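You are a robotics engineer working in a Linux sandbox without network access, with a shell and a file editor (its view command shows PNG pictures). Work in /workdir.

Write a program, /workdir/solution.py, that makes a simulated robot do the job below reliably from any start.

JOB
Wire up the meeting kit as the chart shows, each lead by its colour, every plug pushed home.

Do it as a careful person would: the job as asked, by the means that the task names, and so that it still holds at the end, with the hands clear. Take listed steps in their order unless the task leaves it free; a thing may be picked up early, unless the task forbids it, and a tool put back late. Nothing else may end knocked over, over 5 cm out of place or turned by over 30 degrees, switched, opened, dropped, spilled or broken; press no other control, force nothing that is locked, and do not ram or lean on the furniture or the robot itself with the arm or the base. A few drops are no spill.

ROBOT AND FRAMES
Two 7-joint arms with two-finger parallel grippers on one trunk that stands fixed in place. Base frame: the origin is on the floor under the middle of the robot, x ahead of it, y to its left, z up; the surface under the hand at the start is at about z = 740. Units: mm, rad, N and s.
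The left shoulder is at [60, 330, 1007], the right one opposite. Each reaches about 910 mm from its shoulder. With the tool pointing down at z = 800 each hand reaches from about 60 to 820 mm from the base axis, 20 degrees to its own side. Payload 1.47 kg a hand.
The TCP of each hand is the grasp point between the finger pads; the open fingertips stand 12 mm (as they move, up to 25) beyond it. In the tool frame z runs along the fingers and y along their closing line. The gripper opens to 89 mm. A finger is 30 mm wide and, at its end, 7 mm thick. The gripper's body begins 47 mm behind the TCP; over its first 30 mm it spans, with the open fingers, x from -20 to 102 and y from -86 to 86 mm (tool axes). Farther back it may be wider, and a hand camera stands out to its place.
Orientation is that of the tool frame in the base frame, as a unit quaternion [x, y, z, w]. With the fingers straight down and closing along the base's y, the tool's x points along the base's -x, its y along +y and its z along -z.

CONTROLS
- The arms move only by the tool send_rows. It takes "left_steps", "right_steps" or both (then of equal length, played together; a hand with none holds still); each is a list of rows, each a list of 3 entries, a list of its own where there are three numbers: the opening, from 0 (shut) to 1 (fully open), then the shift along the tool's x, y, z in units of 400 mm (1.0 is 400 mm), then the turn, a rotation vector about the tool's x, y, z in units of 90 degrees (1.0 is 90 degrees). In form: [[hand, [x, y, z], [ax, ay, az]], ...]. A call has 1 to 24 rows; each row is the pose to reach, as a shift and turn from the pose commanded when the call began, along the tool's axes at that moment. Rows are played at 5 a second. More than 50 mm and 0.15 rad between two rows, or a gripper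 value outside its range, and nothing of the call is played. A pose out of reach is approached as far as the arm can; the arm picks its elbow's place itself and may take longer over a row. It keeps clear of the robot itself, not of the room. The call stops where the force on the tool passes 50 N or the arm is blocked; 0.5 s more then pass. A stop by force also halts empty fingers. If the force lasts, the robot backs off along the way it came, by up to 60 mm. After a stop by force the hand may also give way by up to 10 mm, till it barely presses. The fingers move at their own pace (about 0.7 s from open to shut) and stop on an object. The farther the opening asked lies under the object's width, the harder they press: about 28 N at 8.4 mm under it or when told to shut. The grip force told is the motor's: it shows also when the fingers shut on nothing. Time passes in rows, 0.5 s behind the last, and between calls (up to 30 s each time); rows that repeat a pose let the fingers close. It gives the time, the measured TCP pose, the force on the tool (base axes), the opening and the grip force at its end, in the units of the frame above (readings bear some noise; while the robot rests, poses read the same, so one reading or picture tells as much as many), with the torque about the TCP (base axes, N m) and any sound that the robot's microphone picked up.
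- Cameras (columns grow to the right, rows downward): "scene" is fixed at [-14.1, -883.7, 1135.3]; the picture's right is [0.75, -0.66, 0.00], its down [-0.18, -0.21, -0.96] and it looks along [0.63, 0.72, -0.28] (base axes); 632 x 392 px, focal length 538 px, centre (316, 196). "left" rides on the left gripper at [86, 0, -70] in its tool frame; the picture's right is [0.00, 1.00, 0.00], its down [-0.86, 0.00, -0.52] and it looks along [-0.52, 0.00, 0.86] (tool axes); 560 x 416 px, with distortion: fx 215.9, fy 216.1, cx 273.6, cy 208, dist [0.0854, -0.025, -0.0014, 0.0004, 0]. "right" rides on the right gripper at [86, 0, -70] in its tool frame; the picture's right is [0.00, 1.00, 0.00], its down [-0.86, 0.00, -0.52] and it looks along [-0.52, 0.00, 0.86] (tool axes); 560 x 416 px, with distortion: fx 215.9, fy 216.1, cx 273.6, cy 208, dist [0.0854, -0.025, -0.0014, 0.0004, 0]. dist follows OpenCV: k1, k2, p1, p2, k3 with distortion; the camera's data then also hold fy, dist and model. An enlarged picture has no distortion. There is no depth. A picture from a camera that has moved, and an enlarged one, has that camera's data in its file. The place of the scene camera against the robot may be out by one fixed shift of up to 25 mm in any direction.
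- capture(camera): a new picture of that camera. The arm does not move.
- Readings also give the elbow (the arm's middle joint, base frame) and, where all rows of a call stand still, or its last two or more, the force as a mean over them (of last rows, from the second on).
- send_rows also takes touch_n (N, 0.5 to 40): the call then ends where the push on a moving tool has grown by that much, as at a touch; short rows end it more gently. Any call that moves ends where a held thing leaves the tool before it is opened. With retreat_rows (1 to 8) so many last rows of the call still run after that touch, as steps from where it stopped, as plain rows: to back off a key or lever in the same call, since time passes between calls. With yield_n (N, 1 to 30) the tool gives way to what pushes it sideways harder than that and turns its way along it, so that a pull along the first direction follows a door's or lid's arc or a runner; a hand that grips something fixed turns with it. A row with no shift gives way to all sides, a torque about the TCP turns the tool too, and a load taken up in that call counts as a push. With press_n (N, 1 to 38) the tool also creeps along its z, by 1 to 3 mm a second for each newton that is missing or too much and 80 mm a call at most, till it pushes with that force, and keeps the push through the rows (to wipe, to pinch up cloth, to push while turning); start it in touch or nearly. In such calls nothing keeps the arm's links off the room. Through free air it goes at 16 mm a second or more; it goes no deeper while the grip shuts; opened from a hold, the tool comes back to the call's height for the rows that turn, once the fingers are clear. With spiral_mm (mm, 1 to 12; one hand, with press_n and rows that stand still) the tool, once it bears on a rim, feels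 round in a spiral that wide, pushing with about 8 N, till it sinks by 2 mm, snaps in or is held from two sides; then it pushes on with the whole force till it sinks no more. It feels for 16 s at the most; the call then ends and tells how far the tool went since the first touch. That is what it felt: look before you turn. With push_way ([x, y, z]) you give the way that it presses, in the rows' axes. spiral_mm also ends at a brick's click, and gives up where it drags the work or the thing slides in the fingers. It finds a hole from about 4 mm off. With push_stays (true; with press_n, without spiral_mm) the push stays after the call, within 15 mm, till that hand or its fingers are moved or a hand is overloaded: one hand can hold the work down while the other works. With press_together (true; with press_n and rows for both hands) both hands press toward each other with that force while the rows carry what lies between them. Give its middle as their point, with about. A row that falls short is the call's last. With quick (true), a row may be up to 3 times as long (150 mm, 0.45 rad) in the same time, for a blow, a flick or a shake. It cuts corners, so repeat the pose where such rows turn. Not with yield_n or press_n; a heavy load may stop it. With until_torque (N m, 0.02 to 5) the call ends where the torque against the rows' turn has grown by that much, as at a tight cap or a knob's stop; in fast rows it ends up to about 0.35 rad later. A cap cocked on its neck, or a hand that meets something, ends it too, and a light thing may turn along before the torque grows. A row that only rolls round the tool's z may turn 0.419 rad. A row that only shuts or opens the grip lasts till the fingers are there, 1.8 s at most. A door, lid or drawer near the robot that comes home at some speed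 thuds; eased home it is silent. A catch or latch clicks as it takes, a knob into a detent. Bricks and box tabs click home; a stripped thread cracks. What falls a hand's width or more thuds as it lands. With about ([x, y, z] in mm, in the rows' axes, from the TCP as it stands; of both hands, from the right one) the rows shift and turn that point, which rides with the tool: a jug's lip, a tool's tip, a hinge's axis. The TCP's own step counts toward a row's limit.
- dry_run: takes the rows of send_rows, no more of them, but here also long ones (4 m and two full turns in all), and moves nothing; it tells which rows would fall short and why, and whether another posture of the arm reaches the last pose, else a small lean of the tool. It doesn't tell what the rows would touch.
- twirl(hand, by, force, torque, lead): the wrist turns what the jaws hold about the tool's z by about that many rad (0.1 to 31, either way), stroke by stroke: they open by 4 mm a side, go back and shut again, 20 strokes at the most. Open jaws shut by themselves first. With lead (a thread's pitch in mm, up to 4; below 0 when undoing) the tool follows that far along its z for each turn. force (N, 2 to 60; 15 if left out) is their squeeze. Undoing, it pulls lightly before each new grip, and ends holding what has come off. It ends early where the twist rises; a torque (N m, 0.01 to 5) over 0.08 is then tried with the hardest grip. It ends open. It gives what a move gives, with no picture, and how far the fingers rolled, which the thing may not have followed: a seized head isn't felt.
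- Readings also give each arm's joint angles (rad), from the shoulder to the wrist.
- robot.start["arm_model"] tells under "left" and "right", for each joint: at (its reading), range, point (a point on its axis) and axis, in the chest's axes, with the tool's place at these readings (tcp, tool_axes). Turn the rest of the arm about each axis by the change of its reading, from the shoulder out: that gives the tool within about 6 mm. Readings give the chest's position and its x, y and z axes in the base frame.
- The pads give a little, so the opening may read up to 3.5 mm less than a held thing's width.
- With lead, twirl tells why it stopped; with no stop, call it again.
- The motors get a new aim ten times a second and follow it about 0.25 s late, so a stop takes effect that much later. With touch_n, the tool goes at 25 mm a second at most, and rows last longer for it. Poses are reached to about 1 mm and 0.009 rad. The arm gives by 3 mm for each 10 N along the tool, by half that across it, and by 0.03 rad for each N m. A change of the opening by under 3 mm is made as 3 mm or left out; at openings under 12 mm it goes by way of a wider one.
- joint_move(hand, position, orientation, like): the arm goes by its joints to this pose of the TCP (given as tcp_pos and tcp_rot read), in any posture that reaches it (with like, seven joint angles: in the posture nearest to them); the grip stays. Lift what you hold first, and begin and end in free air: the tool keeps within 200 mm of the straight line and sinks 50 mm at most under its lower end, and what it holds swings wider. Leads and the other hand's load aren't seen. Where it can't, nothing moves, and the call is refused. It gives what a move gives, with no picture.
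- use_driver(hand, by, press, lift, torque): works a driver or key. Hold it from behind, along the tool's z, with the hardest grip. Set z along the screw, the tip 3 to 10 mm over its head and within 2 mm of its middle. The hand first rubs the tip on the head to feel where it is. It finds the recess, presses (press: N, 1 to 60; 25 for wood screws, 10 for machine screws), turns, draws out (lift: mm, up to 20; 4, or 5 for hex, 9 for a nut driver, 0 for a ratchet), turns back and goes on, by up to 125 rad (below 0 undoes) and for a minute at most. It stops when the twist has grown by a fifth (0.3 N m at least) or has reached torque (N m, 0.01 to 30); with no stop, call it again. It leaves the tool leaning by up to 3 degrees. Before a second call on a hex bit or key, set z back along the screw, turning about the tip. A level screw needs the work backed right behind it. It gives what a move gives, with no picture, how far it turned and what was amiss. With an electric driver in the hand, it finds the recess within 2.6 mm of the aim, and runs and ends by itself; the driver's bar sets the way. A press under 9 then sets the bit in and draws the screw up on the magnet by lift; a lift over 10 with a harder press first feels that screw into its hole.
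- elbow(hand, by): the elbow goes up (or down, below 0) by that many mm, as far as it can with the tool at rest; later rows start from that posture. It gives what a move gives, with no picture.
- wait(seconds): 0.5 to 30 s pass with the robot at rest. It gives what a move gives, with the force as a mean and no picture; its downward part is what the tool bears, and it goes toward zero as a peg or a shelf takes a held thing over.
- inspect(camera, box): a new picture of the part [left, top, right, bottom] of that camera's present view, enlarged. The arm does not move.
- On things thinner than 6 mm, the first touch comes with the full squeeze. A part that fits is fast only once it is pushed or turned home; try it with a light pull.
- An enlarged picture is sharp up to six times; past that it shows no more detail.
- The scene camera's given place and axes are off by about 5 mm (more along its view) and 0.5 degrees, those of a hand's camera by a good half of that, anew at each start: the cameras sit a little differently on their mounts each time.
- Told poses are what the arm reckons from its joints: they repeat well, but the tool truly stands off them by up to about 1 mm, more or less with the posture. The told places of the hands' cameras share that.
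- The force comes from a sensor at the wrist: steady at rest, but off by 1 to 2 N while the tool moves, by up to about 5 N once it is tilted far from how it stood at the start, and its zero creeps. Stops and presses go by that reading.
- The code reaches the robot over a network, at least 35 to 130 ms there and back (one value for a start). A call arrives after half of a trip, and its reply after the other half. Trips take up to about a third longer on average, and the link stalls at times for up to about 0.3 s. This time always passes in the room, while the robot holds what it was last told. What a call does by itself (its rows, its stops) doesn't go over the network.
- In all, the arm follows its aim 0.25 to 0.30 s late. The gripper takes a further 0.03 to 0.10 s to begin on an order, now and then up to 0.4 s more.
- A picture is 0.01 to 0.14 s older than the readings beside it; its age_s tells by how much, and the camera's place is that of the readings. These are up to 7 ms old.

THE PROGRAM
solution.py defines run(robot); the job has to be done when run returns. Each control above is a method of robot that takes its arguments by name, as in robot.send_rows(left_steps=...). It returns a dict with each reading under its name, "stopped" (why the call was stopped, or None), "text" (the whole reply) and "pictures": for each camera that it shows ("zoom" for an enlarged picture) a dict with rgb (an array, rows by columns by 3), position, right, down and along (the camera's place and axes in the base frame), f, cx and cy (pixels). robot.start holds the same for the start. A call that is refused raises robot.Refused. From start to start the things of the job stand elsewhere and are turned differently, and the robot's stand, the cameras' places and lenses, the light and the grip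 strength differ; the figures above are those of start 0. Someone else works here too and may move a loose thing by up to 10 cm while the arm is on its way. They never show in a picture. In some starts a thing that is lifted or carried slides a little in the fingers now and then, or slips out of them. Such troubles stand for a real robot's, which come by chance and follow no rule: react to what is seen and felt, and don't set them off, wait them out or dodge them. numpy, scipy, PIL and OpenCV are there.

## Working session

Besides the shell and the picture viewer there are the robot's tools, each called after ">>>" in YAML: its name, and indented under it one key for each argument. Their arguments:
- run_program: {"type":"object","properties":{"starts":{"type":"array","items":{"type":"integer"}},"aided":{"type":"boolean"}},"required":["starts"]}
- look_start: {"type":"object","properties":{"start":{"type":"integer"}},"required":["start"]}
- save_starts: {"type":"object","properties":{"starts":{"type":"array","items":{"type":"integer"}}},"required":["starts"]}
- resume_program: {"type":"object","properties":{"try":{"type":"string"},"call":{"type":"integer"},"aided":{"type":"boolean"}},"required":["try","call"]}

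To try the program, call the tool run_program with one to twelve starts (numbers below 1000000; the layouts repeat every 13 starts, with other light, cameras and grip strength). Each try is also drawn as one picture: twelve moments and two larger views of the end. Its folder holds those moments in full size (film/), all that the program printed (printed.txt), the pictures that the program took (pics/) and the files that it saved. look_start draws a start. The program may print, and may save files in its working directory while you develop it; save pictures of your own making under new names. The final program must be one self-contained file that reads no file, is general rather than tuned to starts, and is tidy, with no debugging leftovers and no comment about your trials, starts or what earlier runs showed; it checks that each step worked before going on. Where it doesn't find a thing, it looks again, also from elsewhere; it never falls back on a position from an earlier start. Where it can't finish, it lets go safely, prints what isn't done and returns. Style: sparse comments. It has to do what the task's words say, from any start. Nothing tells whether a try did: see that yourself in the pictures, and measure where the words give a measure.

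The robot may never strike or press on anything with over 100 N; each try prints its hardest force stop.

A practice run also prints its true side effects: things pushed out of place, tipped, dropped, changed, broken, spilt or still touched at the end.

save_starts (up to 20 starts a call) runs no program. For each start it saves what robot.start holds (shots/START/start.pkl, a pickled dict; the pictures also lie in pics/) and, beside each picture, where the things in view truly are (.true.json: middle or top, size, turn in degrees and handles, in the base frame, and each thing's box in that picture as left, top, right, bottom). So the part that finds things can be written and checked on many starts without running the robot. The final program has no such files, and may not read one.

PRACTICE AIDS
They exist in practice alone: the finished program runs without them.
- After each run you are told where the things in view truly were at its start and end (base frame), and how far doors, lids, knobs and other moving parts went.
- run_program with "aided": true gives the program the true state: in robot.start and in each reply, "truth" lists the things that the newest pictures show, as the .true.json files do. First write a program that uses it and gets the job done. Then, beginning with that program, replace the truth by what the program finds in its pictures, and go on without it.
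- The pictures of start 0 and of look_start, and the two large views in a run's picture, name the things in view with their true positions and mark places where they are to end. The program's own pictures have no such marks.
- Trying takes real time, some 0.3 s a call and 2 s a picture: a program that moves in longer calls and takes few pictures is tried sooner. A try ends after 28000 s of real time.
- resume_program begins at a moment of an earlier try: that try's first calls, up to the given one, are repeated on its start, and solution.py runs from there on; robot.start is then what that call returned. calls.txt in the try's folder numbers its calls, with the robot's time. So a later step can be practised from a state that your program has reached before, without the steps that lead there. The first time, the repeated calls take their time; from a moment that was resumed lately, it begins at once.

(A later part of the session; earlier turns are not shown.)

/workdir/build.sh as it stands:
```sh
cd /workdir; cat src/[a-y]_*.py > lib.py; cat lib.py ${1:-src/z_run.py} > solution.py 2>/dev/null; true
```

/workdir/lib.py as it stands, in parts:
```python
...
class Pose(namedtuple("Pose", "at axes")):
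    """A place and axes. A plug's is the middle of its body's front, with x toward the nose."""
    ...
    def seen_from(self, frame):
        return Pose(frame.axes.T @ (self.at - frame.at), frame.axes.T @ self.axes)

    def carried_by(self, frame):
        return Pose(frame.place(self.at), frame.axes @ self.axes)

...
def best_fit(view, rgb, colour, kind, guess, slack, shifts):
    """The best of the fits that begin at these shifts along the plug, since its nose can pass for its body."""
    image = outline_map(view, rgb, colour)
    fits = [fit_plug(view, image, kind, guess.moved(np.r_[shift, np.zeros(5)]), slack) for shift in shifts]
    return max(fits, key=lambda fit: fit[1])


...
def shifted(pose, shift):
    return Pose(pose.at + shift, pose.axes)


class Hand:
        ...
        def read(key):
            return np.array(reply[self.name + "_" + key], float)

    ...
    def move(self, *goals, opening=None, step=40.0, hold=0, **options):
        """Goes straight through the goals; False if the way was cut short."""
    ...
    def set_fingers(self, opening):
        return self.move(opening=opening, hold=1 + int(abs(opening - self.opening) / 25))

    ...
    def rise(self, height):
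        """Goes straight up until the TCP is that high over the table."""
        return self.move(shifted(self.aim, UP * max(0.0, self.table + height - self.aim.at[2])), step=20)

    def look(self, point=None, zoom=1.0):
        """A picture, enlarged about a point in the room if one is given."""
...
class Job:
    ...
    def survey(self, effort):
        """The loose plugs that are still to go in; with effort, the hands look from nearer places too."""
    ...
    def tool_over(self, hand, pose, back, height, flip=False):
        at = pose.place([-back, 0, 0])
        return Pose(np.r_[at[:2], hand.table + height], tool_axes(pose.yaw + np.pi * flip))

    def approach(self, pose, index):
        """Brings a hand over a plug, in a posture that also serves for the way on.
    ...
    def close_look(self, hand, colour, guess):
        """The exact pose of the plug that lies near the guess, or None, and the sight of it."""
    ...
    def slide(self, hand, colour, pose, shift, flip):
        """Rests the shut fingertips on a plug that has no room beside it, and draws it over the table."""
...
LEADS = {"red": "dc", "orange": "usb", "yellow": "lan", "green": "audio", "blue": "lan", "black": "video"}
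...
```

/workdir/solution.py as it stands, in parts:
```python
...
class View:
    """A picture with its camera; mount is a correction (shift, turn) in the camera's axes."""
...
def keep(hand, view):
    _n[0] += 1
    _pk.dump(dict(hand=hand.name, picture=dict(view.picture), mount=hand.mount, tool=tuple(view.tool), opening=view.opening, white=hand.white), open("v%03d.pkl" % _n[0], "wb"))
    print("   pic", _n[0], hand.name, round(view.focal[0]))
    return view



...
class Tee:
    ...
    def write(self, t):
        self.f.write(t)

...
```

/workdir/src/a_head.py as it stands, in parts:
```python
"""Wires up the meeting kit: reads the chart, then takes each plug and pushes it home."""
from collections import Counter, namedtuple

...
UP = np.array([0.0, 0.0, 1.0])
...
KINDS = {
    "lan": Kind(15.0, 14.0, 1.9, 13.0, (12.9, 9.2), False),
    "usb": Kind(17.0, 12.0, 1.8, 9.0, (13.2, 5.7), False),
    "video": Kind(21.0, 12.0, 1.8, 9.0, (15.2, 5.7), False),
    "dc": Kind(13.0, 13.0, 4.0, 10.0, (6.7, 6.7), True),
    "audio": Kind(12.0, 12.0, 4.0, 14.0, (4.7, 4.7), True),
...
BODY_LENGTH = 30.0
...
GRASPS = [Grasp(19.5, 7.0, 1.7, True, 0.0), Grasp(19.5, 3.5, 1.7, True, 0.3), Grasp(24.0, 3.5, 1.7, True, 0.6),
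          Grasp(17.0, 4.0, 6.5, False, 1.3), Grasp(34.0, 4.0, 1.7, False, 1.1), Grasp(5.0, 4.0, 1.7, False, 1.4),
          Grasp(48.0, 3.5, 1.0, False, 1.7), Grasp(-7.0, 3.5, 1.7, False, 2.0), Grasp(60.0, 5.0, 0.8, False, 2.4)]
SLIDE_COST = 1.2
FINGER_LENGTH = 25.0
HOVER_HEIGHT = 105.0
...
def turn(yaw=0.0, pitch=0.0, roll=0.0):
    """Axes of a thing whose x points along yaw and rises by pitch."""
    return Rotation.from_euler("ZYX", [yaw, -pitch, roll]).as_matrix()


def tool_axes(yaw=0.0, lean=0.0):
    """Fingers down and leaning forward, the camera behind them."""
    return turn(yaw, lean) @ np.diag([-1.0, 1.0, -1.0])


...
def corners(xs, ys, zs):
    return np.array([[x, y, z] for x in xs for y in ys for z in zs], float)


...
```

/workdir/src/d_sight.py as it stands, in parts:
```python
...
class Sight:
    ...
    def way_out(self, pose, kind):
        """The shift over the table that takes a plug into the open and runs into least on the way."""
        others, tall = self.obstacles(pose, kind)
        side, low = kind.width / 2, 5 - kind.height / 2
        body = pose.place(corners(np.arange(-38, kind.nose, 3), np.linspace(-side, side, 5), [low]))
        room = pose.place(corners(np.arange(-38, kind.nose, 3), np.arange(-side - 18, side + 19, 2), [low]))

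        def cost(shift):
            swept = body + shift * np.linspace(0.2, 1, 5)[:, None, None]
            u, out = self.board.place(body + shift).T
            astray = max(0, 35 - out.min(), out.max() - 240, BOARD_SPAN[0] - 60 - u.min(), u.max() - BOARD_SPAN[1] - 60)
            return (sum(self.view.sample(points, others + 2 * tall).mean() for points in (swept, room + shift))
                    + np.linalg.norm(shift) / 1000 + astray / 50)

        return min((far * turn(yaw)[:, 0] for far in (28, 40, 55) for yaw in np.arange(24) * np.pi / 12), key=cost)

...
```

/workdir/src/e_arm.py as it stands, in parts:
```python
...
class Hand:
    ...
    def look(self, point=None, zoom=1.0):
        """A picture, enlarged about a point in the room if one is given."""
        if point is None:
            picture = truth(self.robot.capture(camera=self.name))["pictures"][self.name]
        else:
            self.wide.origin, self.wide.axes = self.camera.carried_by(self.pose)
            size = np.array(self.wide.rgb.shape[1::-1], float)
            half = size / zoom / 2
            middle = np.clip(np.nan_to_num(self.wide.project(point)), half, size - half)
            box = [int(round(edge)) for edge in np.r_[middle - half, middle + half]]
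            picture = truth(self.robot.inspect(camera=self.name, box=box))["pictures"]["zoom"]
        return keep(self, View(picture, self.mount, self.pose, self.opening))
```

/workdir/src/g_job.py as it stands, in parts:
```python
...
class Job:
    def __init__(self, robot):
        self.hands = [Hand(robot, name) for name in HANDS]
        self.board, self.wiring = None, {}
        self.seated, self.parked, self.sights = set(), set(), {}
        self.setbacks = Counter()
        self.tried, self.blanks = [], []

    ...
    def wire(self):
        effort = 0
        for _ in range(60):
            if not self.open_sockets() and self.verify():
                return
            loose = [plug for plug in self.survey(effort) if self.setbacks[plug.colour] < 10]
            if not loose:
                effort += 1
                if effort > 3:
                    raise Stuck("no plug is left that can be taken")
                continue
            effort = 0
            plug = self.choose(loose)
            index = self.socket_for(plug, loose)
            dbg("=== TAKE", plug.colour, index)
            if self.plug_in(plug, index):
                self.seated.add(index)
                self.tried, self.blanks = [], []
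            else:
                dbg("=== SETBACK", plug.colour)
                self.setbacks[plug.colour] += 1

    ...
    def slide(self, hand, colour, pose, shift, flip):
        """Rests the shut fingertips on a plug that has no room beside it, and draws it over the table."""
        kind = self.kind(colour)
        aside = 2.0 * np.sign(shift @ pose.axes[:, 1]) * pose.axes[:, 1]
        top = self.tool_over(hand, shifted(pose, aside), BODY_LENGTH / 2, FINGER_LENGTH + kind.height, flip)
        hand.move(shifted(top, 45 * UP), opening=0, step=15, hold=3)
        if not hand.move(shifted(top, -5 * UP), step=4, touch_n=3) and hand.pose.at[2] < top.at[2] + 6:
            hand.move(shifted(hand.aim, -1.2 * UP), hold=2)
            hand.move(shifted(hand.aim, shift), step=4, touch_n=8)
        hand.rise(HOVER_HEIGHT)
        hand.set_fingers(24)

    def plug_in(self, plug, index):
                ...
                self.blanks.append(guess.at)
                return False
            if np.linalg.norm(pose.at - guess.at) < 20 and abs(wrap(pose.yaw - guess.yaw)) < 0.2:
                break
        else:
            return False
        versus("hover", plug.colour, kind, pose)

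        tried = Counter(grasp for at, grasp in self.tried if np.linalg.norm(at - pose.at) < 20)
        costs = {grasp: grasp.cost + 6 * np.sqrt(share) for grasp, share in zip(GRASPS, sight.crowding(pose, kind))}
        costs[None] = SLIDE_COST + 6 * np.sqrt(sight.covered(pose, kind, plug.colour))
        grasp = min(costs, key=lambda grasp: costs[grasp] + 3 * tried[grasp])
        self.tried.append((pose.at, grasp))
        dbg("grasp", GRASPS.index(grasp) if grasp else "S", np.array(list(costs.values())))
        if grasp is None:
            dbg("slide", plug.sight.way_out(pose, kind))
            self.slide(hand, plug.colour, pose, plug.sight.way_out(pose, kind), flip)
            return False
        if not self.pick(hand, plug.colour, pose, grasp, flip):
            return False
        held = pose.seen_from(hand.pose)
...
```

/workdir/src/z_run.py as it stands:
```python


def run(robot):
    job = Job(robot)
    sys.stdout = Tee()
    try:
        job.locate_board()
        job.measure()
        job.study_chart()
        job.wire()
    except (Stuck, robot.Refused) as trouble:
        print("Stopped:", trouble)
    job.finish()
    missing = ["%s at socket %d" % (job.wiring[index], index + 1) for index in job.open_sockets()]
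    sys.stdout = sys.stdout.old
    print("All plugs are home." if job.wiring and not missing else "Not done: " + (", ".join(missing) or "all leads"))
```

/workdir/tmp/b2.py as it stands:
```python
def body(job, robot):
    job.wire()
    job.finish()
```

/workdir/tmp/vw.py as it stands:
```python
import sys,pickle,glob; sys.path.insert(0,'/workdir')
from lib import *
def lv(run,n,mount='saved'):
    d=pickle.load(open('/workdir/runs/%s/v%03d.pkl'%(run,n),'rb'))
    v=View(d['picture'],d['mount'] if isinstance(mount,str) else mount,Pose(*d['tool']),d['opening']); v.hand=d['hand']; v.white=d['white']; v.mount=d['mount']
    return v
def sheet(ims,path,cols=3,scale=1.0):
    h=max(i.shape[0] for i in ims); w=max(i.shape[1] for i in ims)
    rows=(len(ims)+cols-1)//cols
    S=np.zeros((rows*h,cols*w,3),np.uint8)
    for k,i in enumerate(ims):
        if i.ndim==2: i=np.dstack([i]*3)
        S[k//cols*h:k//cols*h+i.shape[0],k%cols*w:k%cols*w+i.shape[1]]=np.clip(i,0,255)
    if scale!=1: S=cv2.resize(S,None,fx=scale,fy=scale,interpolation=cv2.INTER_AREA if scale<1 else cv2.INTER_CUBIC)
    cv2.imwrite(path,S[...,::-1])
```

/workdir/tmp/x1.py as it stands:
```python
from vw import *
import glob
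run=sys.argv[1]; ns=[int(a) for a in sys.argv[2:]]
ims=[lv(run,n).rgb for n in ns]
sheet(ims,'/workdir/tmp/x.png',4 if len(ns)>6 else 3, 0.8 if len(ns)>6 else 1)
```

View /workdir/tmp/x.png

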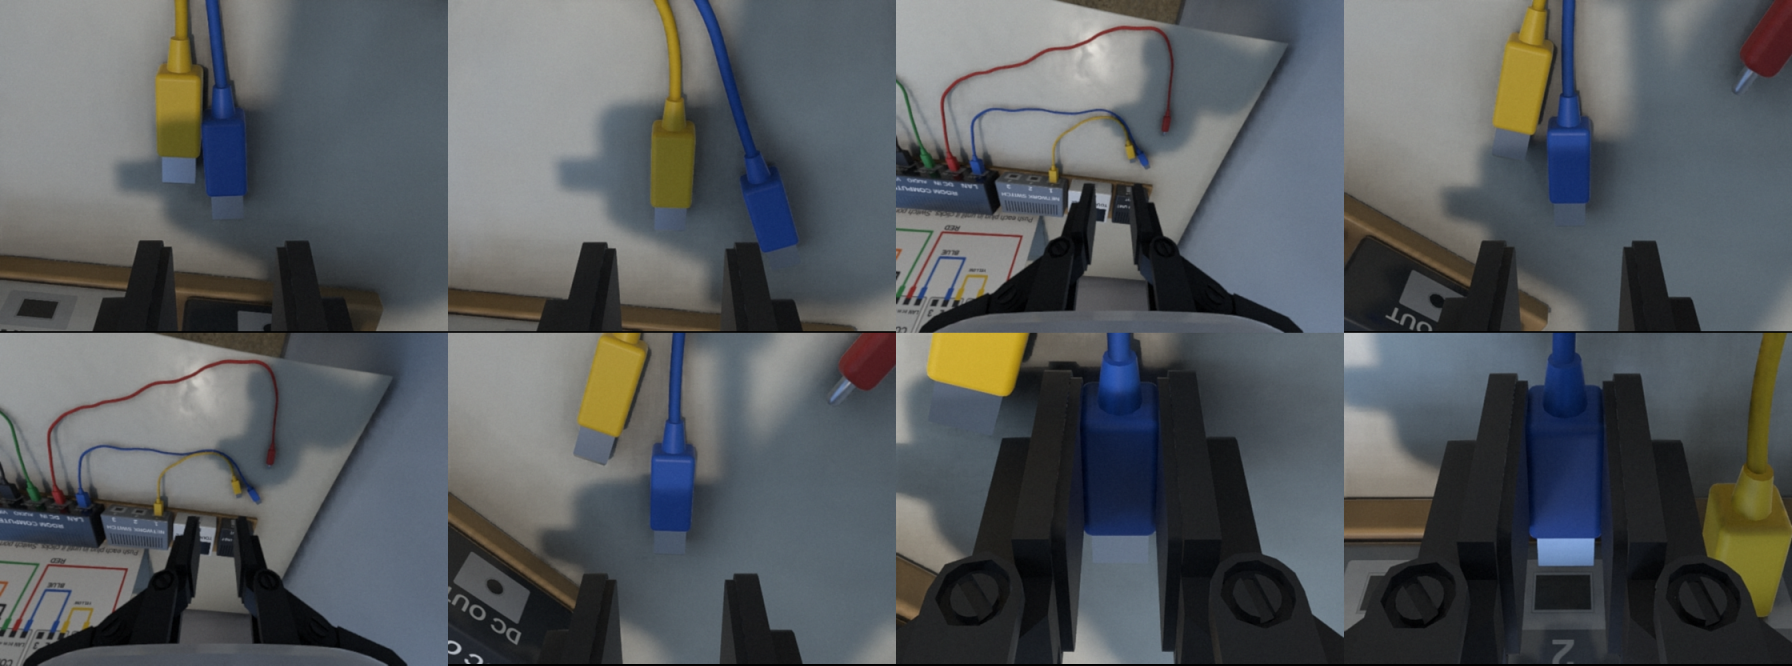

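```bash
cd /workdir; cat > tmp/b3.py <<'E'
def body(job, robot):
    print(sorted(robot.inspect(camera="left", box=[100,100,300,250]).keys()))
    loose = job.survey(0)
    plug = [p for p in loose if p.colour == "blue"][0]
    hand, flip = job.approach(plug.pose, 3)
    pose, sight = job.close_look(hand, "blue", plug.pose)
    kind = job.kind("blue")
    job.slide(hand, "blue", pose, np.array([0, 28.0, 0]), False)
    loose = job.survey(0)
    plug = [p for p in loose if p.colour == "yellow"][0]
    hand, flip = job.approach(plug.pose, 1)
    pose = plug.pose
    for off, shift in ((2, (-14, -24)), (2, (-14, -24)), (0, (-14, -24)), (0, (0, -28)), (-2, (-14, -24)), (2, (0, -28))):
        pose, sight = job.close_look(hand, "yellow", pose)
        shift = np.r_[shift, 0.0]
        print("SLIDE", off, shift)
        aside = off * np.sign(shift @ pose.axes[:, 1]) * pose.axes[:, 1]
        top = job.tool_over(hand, shifted(pose, aside), BODY_LENGTH / 2, FINGER_LENGTH + kind.height, flip)
        hand.move(shifted(top, 20 * UP), opening=0, step=15, hold=3)
        hand.move(shifted(top, -5 * UP), step=4, touch_n=3)
        hand.move(shifted(hand.aim, -1.2 * UP), hold=2)
        hand.look(pose.at, 3)
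        for k in range(3):
            ok = hand.move(shifted(hand.aim, shift / 3), step=4, touch_n=8)
            hand.look(pose.at, 3)
            if not ok:
                break
        hand.rise(HOVER_HEIGHT)
        hand.set_fingers(24)
E
python3 tmp/mkresume.py 010_start4 "[2,12,5,6,7,8,9,11,10]" tmp/b3.py
```

```text
(no output)
```

>>> resume_program:
  try: "010_start4"
  call: 272
  aided: false

```text
start 4: the program ran to its end; ended at 540 s after 96 calls; force stops 0; side effects: none; picture: runs/013_start4/film.png
truly, at the start (base frame, mm): red lead middle [389.0, 200.0, 734.0]; red plug middle [502.0, 391.0, 746.0], turned -87.0 degrees; red plug middle [520.0, 21.0, 746.0], turned -88.0 degrees; blue lead middle [469.0, 220.0, 743.0]; blue plug middle [587.0, 328.0, 747.0], turned -100.0 degrees; blue plug middle [541.0, 77.0, 747.0], turned -100.0 degrees; yellow lead middle [498.0, 175.0, 742.0]; yellow plug middle [547.0, 259.0, 747.0], turned -77.0 degrees; yellow plug middle [580.0, 123.0, 747.0], turned -77.0 degrees; green lead middle [425.0, -247.0, 742.0]; green plug middle [590.0, -88.0, 746.0], turned -98.0 degrees; green plug middle [512.0, -450.0, 746.0], turned -100.0 degrees; orange lead middle [431.0, -189.0, 745.0]; orange plug middle [476.0, -30.0, 746.0], turned -68.0 degrees; orange plug middle [561.0, -290.0, 746.0], turned -77.0 degrees; black lead middle [519.0, -250.0, 742.0]
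truly, at the end (base frame, mm): red lead middle [453.0, 183.0, 746.0]; red plug middle [502.0, 391.0, 746.0], turned -81.0 degrees; red plug middle [635.0, 2.0, 768.0], turned -90.0 degrees; blue lead middle [520.0, 171.0, 747.0]; blue plug middle [581.0, 337.0, 747.0], turned -64.0 degrees; blue plug middle [636.0, 44.0, 768.0], turned -90.0 degrees; yellow lead middle [533.0, 233.0, 751.0]; yellow plug middle [560.0, 312.0, 747.0], turned -75.0 degrees; yellow plug middle [636.0, 186.0, 768.0], turned -90.0 degrees; green lead middle [512.0, -233.0, 749.0]; green plug middle [637.0, -40.0, 768.0], turned -90.0 degrees; green plug middle [637.0, -420.0, 768.0], turned -90.0 degrees; orange lead middle [530.0, -217.0, 754.0]; orange plug middle [634.0, -124.0, 768.0], turned -91.0 degrees; orange plug middle [634.0, -312.0, 769.0], turned -90.0 degrees; black lead middle [566.0, -145.0, 760.0]
   left 0.0 [ 398.6  234.7 1085.9] F [0. 0. 0.] o 88.8 j7 -2.751 el 389.1  
   right 0.0 [ 432.7 -164.1 1032. ] F [0. 0. 0.] o 88.8 j7 -2.449 el -417.8
```

```bash
cd /workdir; grep -v "   pic" runs/013_start4/log.txt | cut -c1-150 | sed 's/j7.*el [0-9.]*//' | head -100; cd tmp; python3 x1.py 013_start4 $(seq 7 22)
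```

```text
   left 439.3 [ 499.7  290.6 1000.8] F [-0.1 -0.5  0. ] o 22.8   
   right 439.3 [ 498.3 -289.8 1000. ] F [-0.1  0.  -0.8] o 30.8 -361.9  
['2.81 times; it has an f, cx and cy of its own', 'pictures', 'stopped', 'text']
   left 440.5 [ 499.6  290.7 1000.8] F [ 0.  -0.4  0. ] o 22.8   
   right 441.5 [ 498.3 -289.8 1000. ] F [-0.3  0.3 -0.7] o 30.8 -361.9  
survey 0 [('blue', [23.0, 45.0], 0.13, 1.02), ('red', [-37.0, 133.0], 0.13, 1.04), ('yellow', [43.0, 63.0], 0.0, 1.07)]
plan left False 1.718
   left 444.3 [584.6 329.  846.2] F [ 0.  -0.4  0.2] o 22.8   
close 1.183 0.927 [-4.33  0.64 -0.06] 0.034 0.006
   left 446.3 [584.9 331.5 825. ] F [ 0.  -0.4 -0.1] o 0.0   
   left 449.8 [585.2 331.6 778.9] F [-0.1 -0.3  0.5] o 0.0   stopped in row 13 (left hand): the force on the tool changed by as much
   left 451.1 [585.2 330.7 778.7] F [0.5 0.7 2.4] o 0.0   
   left 453.5 [584.3 356.5 778.8] F [-0.8 -1.2  3.2] o 0.0   stopped in row 7 (left hand): the force on the tool changed by as much 
   left 454.9 [584.2 356.6 844.9] F [ 0.  -0.3  0.1] o 0.0   
   left 456.1 [584.5 356.6 845.1] F [-0.1 -0.4  0.1] o 24.0   
   left 458.4 [ 499.2  290.7 1000.4] F [ 0.  -0.5  0. ] o 24.0   
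survey 0 [('blue', [1.0, 44.0], 0.39, 1.09), ('red', [-37.0, 133.0], 0.13, 1.02), ('yellow', [41.0, 63.0], 0.13, 1.1)]
plan left False 1.023
   left 461.3 [566.9 310.5 845.9] F [-0.2 -0.3  0.1] o 24.0   
close 1.25 0.982 [ 0.24 -0.5  -0.16] -0.042 0.013
SLIDE 2 [-14. -24.   0.]
   left 463.7 [571.5 309.7 800.3] F [-0.1 -0.2  0.1] o 0.0   
   left 465.9 [572.1 310.  778.9] F [ 0.  -0.5  0.2] o 0.0   stopped in row 7 (left hand): the force on the tool changed by as much 
   left 467.2 [572.1 310.1 778.9] F [-0.7 -0.6  2.8] o 0.0   
   left 468.6 [567.5 301.8 778.9] F [0.9 0.5 2.4] o 0.0   
   left 470.1 [562.5 294.2 778.7] F [0.7 1.1 2.9] o 0.0   
   left 471.5 [557.9 286.3 778.7] F [0.8 1.  2.8] o 0.0   
   left 473.1 [557.5 286.1 845.9] F [ 0.2 -0.5  0.3] o 0.0   
   left 474.2 [557.5 286.1 845.6] F [-0.1 -0.4  0.2] o 24.0   
close 1.227 1.0 [-4.47  2.6  -0.63] 0.097 -0.004
SLIDE 2 [-14. -24.   0.]
   left 476.6 [567.5 309.7 799.7] F [-0.1 -0.4  0.2] o 0.0   
   left 478.8 [567.4 310.1 778.9] F [-0.1 -0.3  0.6] o 0.0   stopped in row 7 (left hand): the force on the tool changed by as much a
   left 480.1 [567.5 310.1 778.9] F [-0.6 -0.2  2.8] o 0.0   
   left 481.6 [563.  302.  778.9] F [0.2 1.2 3. ] o 0.0   
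   left 483.0 [557.9 293.9 778.9] F [0.7 0.9 2.7] o 0.0   
   left 484.4 [553.3 285.4 779.3] F [0.8 0.9 3.2] o 0.0   
   left 486.1 [553.1 285.5 845.7] F [-0.1 -0.4  0. ] o 0.0   
   left 487.2 [553.4 285.6 845.9] F [-0.1 -0.5  0.1] o 24.0   
close 1.25 1.0 [-5.34  2.69 -0.59] 0.055 -0.005
SLIDE 0 [-14. -24.   0.]
   left 489.5 [561.7 312.9 799.6] F [-0.1 -0.5  0.2] o 0.0   
   left 491.8 [561.6 312.5 779. ] F [-0.4 -0.5  0.7] o 0.0   stopped in row 7 (left hand): the force on the tool changed by as much 
   left 493.1 [561.8 312.5 779. ] F [-0.3 -0.4  2.6] o 0.0   
   left 494.5 [557.4 305.6 778.8] F [0.8 0.8 2.8] o 0.0   
   left 495.9 [552.5 295.9 779. ] F [ 0.1 -0.1  2.7] o 0.0   
   left 497.4 [547.3 288.8 778.9] F [0.6 0.8 2.5] o 0.0   
   left 499.0 [547.7 288.  846.5] F [ 0.  -0.6  0.2] o 0.0   
   left 500.3 [547.7 288.  846.2] F [ 0.  -0.6  0.1] o 24.0   
close 1.247 1.0 [-6.75  2.29 -0.54] 0.058 -0.002
SLIDE 0 [  0. -28.   0.]
   left 502.7 [555.  312.7 799.9] F [-0.1 -0.6  0.2] o 0.0   
   left 504.9 [554.6 312.3 779.1] F [ 0.  -0.4  0.9] o 0.0   stopped in row 7 (left hand): the force on the tool changed by as much 
   left 506.2 [554.6 312.3 779.1] F [-0.7 -0.4  2.8] o 0.0   
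   left 507.6 [554.8 303.5 779. ] F [-0.2  0.9  2.7] o 0.0   
   left 509.0 [555.  294.4 779. ] F [-0.5  1.1  3.3] o 0.0   
   left 510.5 [555.  285.2 778.9] F [-0.5  1.   3.1] o 0.0   
   left 512.2 [554.4 284.6 846. ] F [-0.1 -0.6 -0.2] o 0.0   
   left 513.3 [554.5 284.5 846. ] F [-0.1 -0.6  0. ] o 24.0   
close 1.243 1.0 [ 6.17 -4.   -0.56] -0.067 -0.013
SLIDE -2 [-14. -24.   0.]
   left 515.7 [561.6 314.2 799.2] F [ 0.1 -0.5  0. ] o 0.0   
   left 517.9 [561.5 314.4 778.9] F [ 0.  -0.4  0.4] o 0.0   stopped in row 7 (left hand): the force on the tool changed by as much 
   left 519.2 [561.5 314.4 778.9] F [-0.6 -0.3  2.4] o 0.0   
   left 520.6 [557.1 307.1 778.8] F [0.5 0.8 2.8] o 0.0   
   left 522.0 [552.3 298.3 778.9] F [0.3 0.7 2.9] o 0.0   
   left 523.5 [548.  290.2 778.9] F [0.1 1.  2.6] o 0.0   
   left 525.1 [546.7 289.7 846.2] F [ 0.1 -0.4  0. ] o 0.0   
   left 526.4 [546.7 289.9 846.2] F [ 0.1 -0.6  0.2] o 24.0   
close 1.25 1.0 [-6.3   2.5  -0.57] 0.058 -0.002
SLIDE 2 [  0. -28.   0.]
   left 528.8 [555.3 309.3 800.2] F [ 0.1 -0.5  0.2] o 0.0   
   left 531.0 [555.9 309.  778.8] F [-0.1 -0.8  0.6] o 0.0   stopped in row 7 (left hand): the force on the tool changed by as much 
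   left 532.3 [556.  309.  778.8] F [-0.5 -0.5  2.7] o 0.0   
   left 533.8 [555.9 299.7 779.2] F [-0.2  0.5  3.7] o 0.0   
   left 535.2 [556.2 290.5 778.7] F [ 0.7 -0.5  2.2] o 0.0   
   left 536.6 [555.8 281.  777.3] F [ 0.  -0.5  0.1] o 0.0   
   left 538.4 [555.3 281.1 846.1] F [ 0.  -0.5  0.1] o 0.0   
   left 539.5 [555.4 281.  846. ] F [ 0.  -0.4  0. ] o 24.0   
```

View /workdir/tmp/x.png

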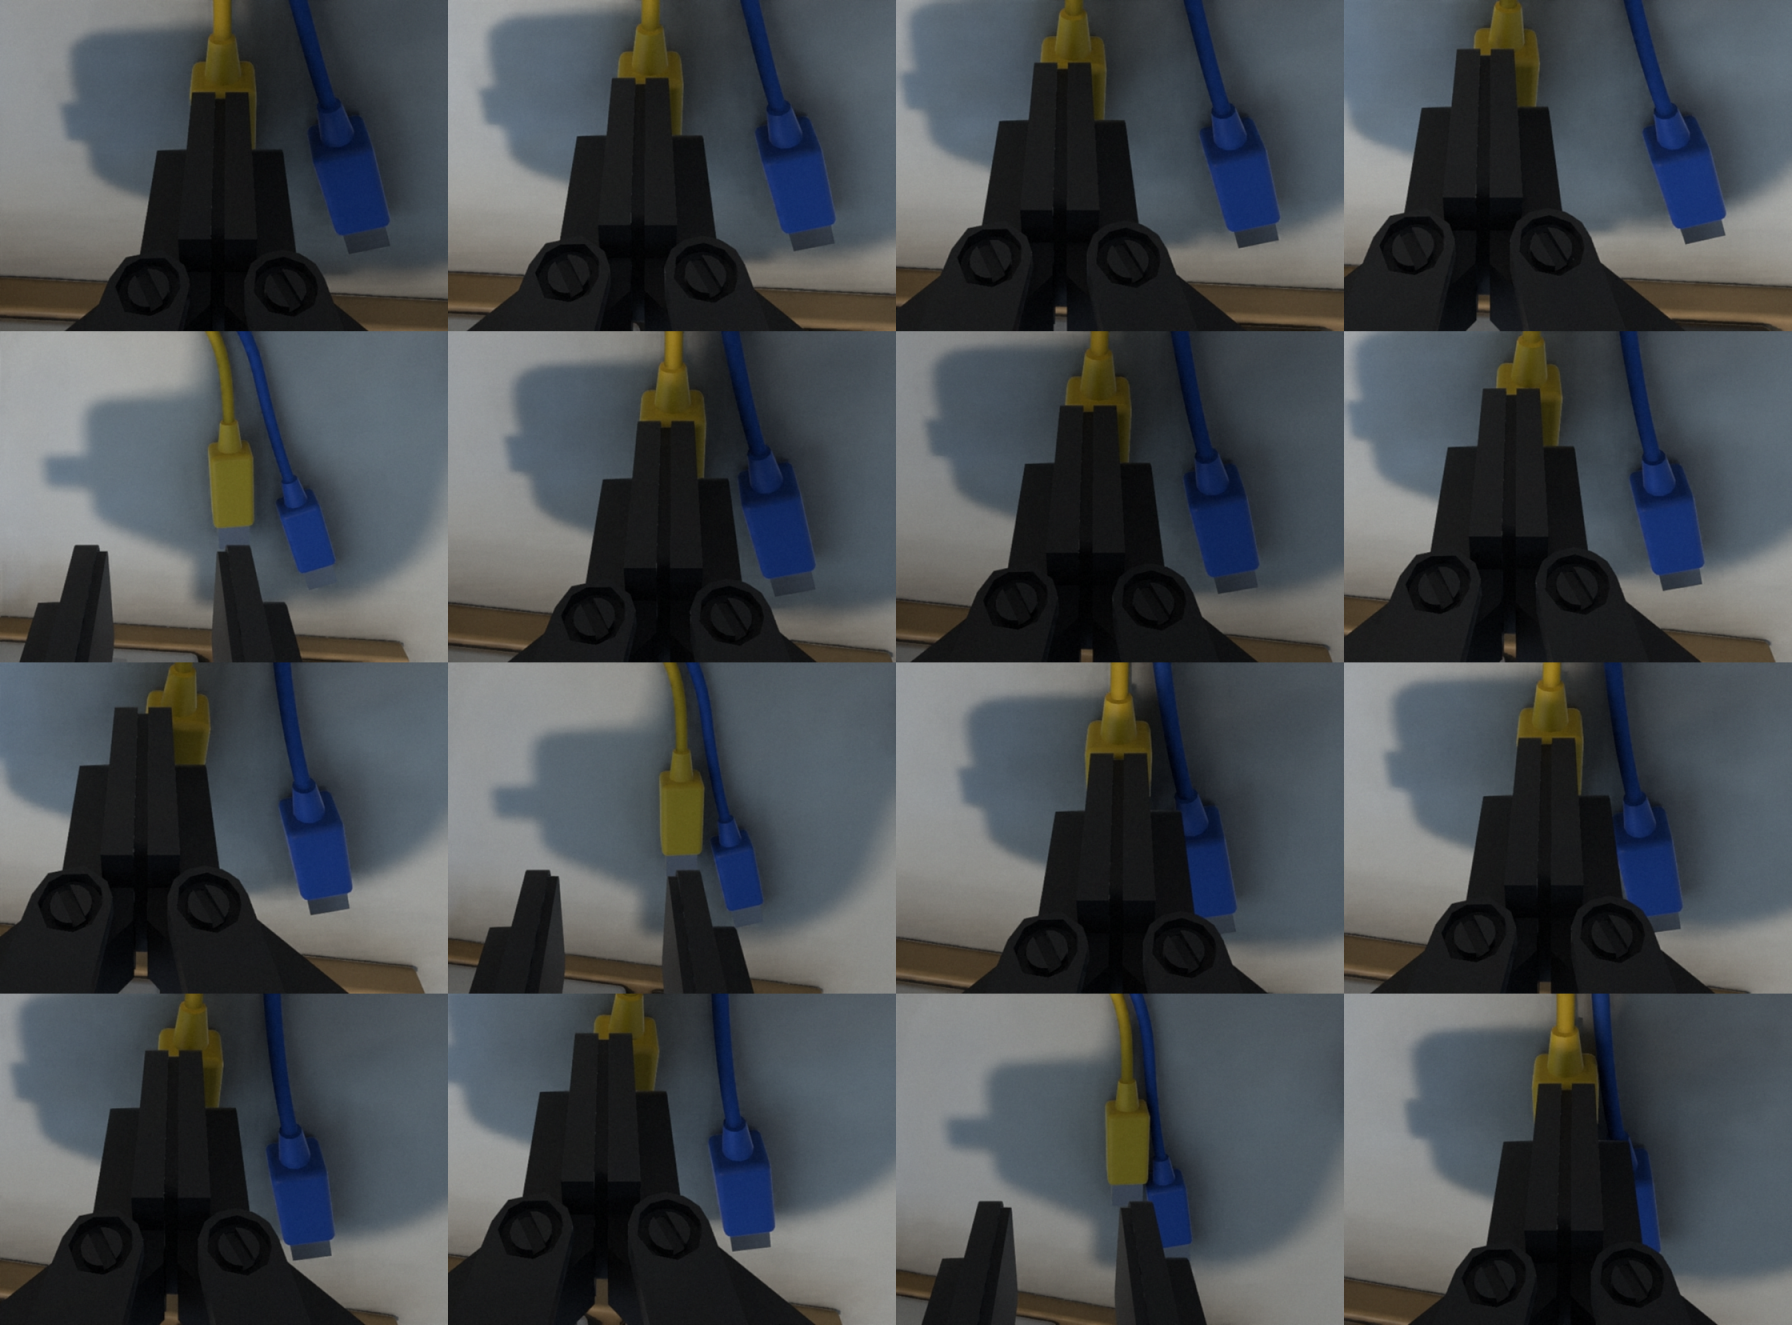

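```bash
cd /workdir/tmp; cat > t_hand2.py <<'E'
from vw import *
import re
for run in sys.argv[1:]:
    L=open('/workdir/runs/%s/log.txt'%run).read().splitlines()
    res=[]
    for i,l in enumerate(L):
        w=l.split()
        if l.startswith('=== TAKE'): colour=w[2]; first=None
        if w and w[0]=='pic': pic=int(w[1])
        if w and w[0]=='grasp' and w[1]!='S': g=GRASPS[int(w[1])]
        if l.startswith('in hand'):
            v=lv(run,pic); kind=KINDS[LEADS[colour]]
            cam=Pose(v.origin,v.axes)
            held=Pose(np.array([-g.back,0,26.7-kind.height/2]),tool_axes().T)
            guess=first.carried_by(cam) if first else held.carried_by(v.tool)
            pose,found=best_fit(v,v.rgb/v.white,colour,kind,guess,(3,1.5,0.1,0.01,0.005,0.01),(0,) if first else (0,-5,-10,5))
            if first: res.append('%s %.1f,%.1f(%.1f) %.2f/%.2f'%(colour[:3],*pose.seen_from(guess).at[:2],pose.seen_from(v.tool).at[0]-ft,f1,found))
            first=pose.seen_from(cam); f1=found; ft=pose.seen_from(v.tool).at[0]
    print(run,'; '.join(res))
E
python3 t_hand2.py 012_start4 010_start1 010_start2 010_start3 010_start4
```

```text
012_start4 blu 0.1,-0.8(1.3) 0.69/0.77; yel -0.1,0.0(1.0) 0.73/0.71; red 0.5,0.4(-0.1) 0.59/0.68; blu 0.0,-0.7(-0.9) 0.75/0.66
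010_start1 gre 0.1,0.2(-0.1) 0.86/0.78; ora 0.1,-0.5(-0.7) 0.76/0.72; bla 0.1,0.2(-0.4) 0.28/0.32; bla 0.2,0.2(-0.4) 0.25/0.30; yel 0.0,-0.7(-0.1) 0.75/0.69; red 0.1,-0.0(0.3) 0.74/0.81; ora 0.3,-0.5(-0.8) 0.78/0.71; gre -0.0,-0.7(0.1) 0.69/0.77; red 0.4,0.6(-0.2) 0.73/0.74; blu 0.1,-0.7(-0.8) 0.78/0.75; yel 0.2,-0.8(-0.2) 0.77/0.66; blu 0.0,0.0(-0.2) 0.75/0.75
010_start2 yel 0.1,0.0(-0.5) 0.79/0.85; ora 0.3,-0.0(-0.8) 0.60/0.55; bla 0.1,-0.0(0.1) 0.44/0.32; yel -0.0,-0.5(-0.4) 0.78/0.78; blu 0.1,0.0(-0.1) 0.73/0.68; blu -0.1,0.0(0.5) 0.80/0.74; red 0.1,-0.4(-0.2) 0.61/0.77; red 0.3,0.7(-0.1) 0.70/0.62; bla 0.0,-0.0(-0.5) 0.34/0.21; ora -0.1,-0.9(0.6) 0.68/0.63; gre 0.3,0.6(-0.5) 0.72/0.75; bla 0.1,0.0(-0.4) 0.32/0.29; bla 0.1,-0.0(0.1) 0.39/0.31; bla 0.1,0.0(0.1) 0.38/0.19; gre 0.3,0.1(-0.7) 0.70/0.68
010_start3 yel 0.9,-0.6(-0.1) 0.66/0.62; blu 0.3,0.0(-0.4) 0.78/0.80; red 0.3,-0.1(-0.6) 0.83/0.85; gre 0.3,0.1(-0.1) 0.72/0.78; ora 0.1,-0.6(-0.1) 0.72/0.71; yel 0.2,-0.6(0.6) 0.64/0.79; red 0.4,-0.0(-0.2) 0.66/0.83; bla 1.1,0.2(-1.1) 0.24/0.17; ora 0.4,-0.4(-0.4) 0.71/0.75; gre 0.1,-0.6(-0.0) 0.82/0.73; bla 0.6,0.3(-0.3) 0.33/0.32; blu 0.1,-0.1(-0.1) 0.70/0.64
010_start4 yel 0.8,-0.0(-0.2) 0.75/0.57; gre 0.2,-0.3(-0.2) 0.76/0.87; blu 0.3,0.0(-0.7) 0.71/0.67; red 0.3,0.8(0.3) 0.70/0.72; gre 0.0,-0.1(-0.1) 0.74/0.78; bla 0.1,0.3(0.7) 0.24/0.32; ora 0.3,0.1(-0.6) 0.78/0.70; ora 0.3,0.1(-0.8) 0.88/0.85; bla 0.1,0.3(0.5) 0.29/0.32; red 0.3,0.9(0.3) 0.78/0.66
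```

```bash
cd /workdir && python3 - <<'E'
p='src/d_sight.py'; s=open(p).read()
s=s.replace('''        """The shift over the table that takes a plug into the open and runs into least on the way."""''','''        """The shift that takes a plug into the open past the least; mostly lengthwise, lest it roll over."""''')
s=s.replace('''        return min((far * turn(yaw)[:, 0] for far in (28, 40, 55) for yaw in np.arange(24) * np.pi / 12), key=cost)''','''        return min(corners((-55, -42, -28, -14, 14, 28, 42, 55), (-16, -8, 0, 8, 16), [0]) @ pose.axes.T, key=cost)''')
open(p,'w').write(s)
p='src/a_head.py'; s=open(p).read()
s=s.replace("SLIDE_COST = 1.2","SLIDE_COST = 2.6")
open(p,'w').write(s)
p='src/e_arm.py'; s=open(p).read()
s=s.replace('''        return keep(self, View(''','''        axes = np.array([picture["right"], picture["down"], picture["along"]], float).T @ self.camera.axes.T
        self.pose = Pose(picture["position"] - axes @ self.camera.at, Rotation.from_matrix(axes).as_matrix())
        return keep(self, View(''')
open(p,'w').write(s)
p='src/g_job.py'; s=open(p).read()
a=s.index('        aside = 2.0 * np.sign'); b=s.index('        hand.rise(HOVER_HEIGHT)\n        hand.set_fingers(24)')
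s=s[:a]+'''        back = BODY_LENGTH / 2 + 0.1 * shift @ pose.axes[:, 0]
        aside = np.clip(shift @ pose.axes[:, 1], -0.8, 0.8) * pose.axes[:, 1]
        top = self.tool_over(hand, shifted(pose, aside), back, FINGER_LENGTH + kind.height, flip)
        hand.move(shifted(top, 45 * UP), opening=0, step=15, hold=3)
        if not hand.move(shifted(top, -5 * UP), step=4, touch_n=3) and hand.pose.at[2] < top.at[2] + 6:
            hand.move(shifted(hand.aim, -0.9 * UP), hold=2)
            hand.move(shifted(hand.aim, shift), step=3, touch_n=6)
'''+s[b:]
s=s.replace("tried = Counter(grasp for at, grasp in self.tried if np.linalg.norm(at - pose.at) < 20)","tried = Counter(grasp for at, grasp in self.tried[plug.colour] if np.linalg.norm(at - pose.at) < 20)")
s=s.replace("self.tried.append((pose.at, grasp))","self.tried[plug.colour].append((pose.at, grasp))")
s=s.replace("self.tried, self.blanks = [], []","self.tried, self.blanks = defaultdict(list), []")
s=s.replace("for _ in range(60):","for _ in range(70):").replace("self.setbacks[plug.colour] < 10","self.setbacks[plug.colour] < 14")
open(p,'w').write(s)
p='src/a_head.py'; s=open(p).read()
s=s.replace("import Counter, namedtuple","import Counter, defaultdict, namedtuple")
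open(p,'w').write(s)
E
python3 tmp/mkresume.py 010_start4 "[2,12,5,6,7,8,9,11,10]" tmp/b2.py; sed -i 's/    job.wire()/    job.verify = lambda: True\n    job.wire()/' solution.py
```

```text
(no output)
```

>>> resume_program:
  try: "010_start4"
  call: 272
  aided: true

```text
start 4: the program ran to its end; ended at 643 s after 120 calls; force stops 0; side effects: none; picture: runs/014_start4/film.png
truly, at the start (base frame, mm): red lead middle [389.0, 200.0, 734.0]; red plug middle [502.0, 391.0, 746.0], turned -87.0 degrees; red plug middle [520.0, 21.0, 746.0], turned -88.0 degrees; blue lead middle [469.0, 220.0, 743.0]; blue plug middle [587.0, 328.0, 747.0], turned -100.0 degrees; blue plug middle [541.0, 77.0, 747.0], turned -100.0 degrees; yellow lead middle [498.0, 175.0, 742.0]; yellow plug middle [547.0, 259.0, 747.0], turned -77.0 degrees; yellow plug middle [580.0, 123.0, 747.0], turned -77.0 degrees; green lead middle [425.0, -247.0, 742.0]; green plug middle [590.0, -88.0, 746.0], turned -98.0 degrees; green plug middle [512.0, -450.0, 746.0], turned -100.0 degrees; orange lead middle [431.0, -189.0, 745.0]; orange plug middle [476.0, -30.0, 746.0], turned -68.0 degrees; orange plug middle [561.0, -290.0, 746.0], turned -77.0 degrees; black lead middle [519.0, -250.0, 742.0]
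truly, at the end (base frame, mm): red lead middle [508.0, 178.0, 749.0]; red plug middle [635.0, 355.0, 768.0], turned -91.0 degrees; red plug middle [635.0, 2.0, 768.0], turned -90.0 degrees; blue lead middle [523.0, 92.0, 754.0]; blue plug middle [636.0, 146.0, 769.0], turned -90.0 degrees; blue plug middle [636.0, 44.0, 768.0], turned -90.0 degrees; yellow lead middle [562.0, 226.0, 755.0]; yellow plug middle [636.0, 265.0, 768.0], turned -90.0 degrees; yellow plug middle [636.0, 186.0, 768.0], turned -90.0 degrees; green lead middle [512.0, -233.0, 749.0]; green plug middle [637.0, -40.0, 768.0], turned -90.0 degrees; green plug middle [637.0, -420.0, 768.0], turned -90.0 degrees; orange lead middle [530.0, -217.0, 754.0]; orange plug middle [634.0, -124.0, 768.0], turned -91.0 degrees; orange plug middle [634.0, -312.0, 769.0], turned -90.0 degrees; black lead middle [566.0, -145.0, 760.0]
   left 0.0 [ 398.6  234.7 1085.9] F [0. 0. 0.] o 88.8 j7 -2.751 el 389.1  
   right 0.0 [ 432.7 -164.1 1032. ] F [0. 0. 0.] o 88.8 j7 -2.449 el -417.8
```

```bash
cd /workdir; bash tmp/sm.sh 014_start4 | cut -c1-250; grep "^grasp" runs/014_start4/log.txt
```

```text
## 014_start4

 441.4 blue 3 L p3 c1.18/0.94 g7 STOP SETBACK
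 453.5 yellow 1 L p6 c1.25/0.93 gS slide [ 15.91 -14.1    0.  ] STOP SETBACK
 470.8 red 0 L p9 c1.16/0.91 g0 w0.2 h-0.86/0.62 h0.45/0.61 o(0.15,-0.47,0.91) <snap -9.2>
 515.9 blue 3 L p14 c1.21/0.99 gS slide [-16.67  13.2    0.  ] STOP SETBACK
 532.7 yellow 1 L p17 c1.25/0.99 g0 w0.2 h-1.42/0.81 h-0.31/0.58 o(-0.16,-0.7,0.93) <snap -10.>
 577.3 blue 3 L p22 c1.25/1.0 g4 w0.2 set down 15.2 SETBACK
 601.8 blue 3 L p25 c1.14/1.0 g0 w-0.2 h-1.08/0.64 h-0.39/0.65 o(0.48,-0.72,0.93) <snap -26.9> end 643.1
grasp 7 [ 8.17  8.41  9.61  7.65 11.23  5.94  9.85  2.39  7.54  2.6 ]
grasp S [ 7.41  8.06  7.43  7.84  5.67 11.33  5.49 11.98  5.42  2.6 ]
grasp 0 [0.  0.3 0.6 1.3 1.1 1.4 1.7 2.  2.4 2.6]
grasp S [7.94 7.43 7.89 6.13 7.85 6.39 4.44 6.59 4.05 2.6 ]
grasp 0 [1.53 2.02 2.32 1.95 2.35 2.58 2.58 2.   2.4  2.6 ]
grasp 4 [2.45 2.5  2.08 2.25 1.66 4.66 1.7  4.98 2.4  2.6 ]
grasp 0 [0.  0.3 0.6 1.3 1.1 1.4 4.6 2.  5.1 2.6]
```

```bash
cd /workdir; bash build.sh; nproc; df -h /workdir | tail -1; du -sh runs
```

```text
2
/dev/vda        252G  2.4G   79G   3% /
844M	runs
```

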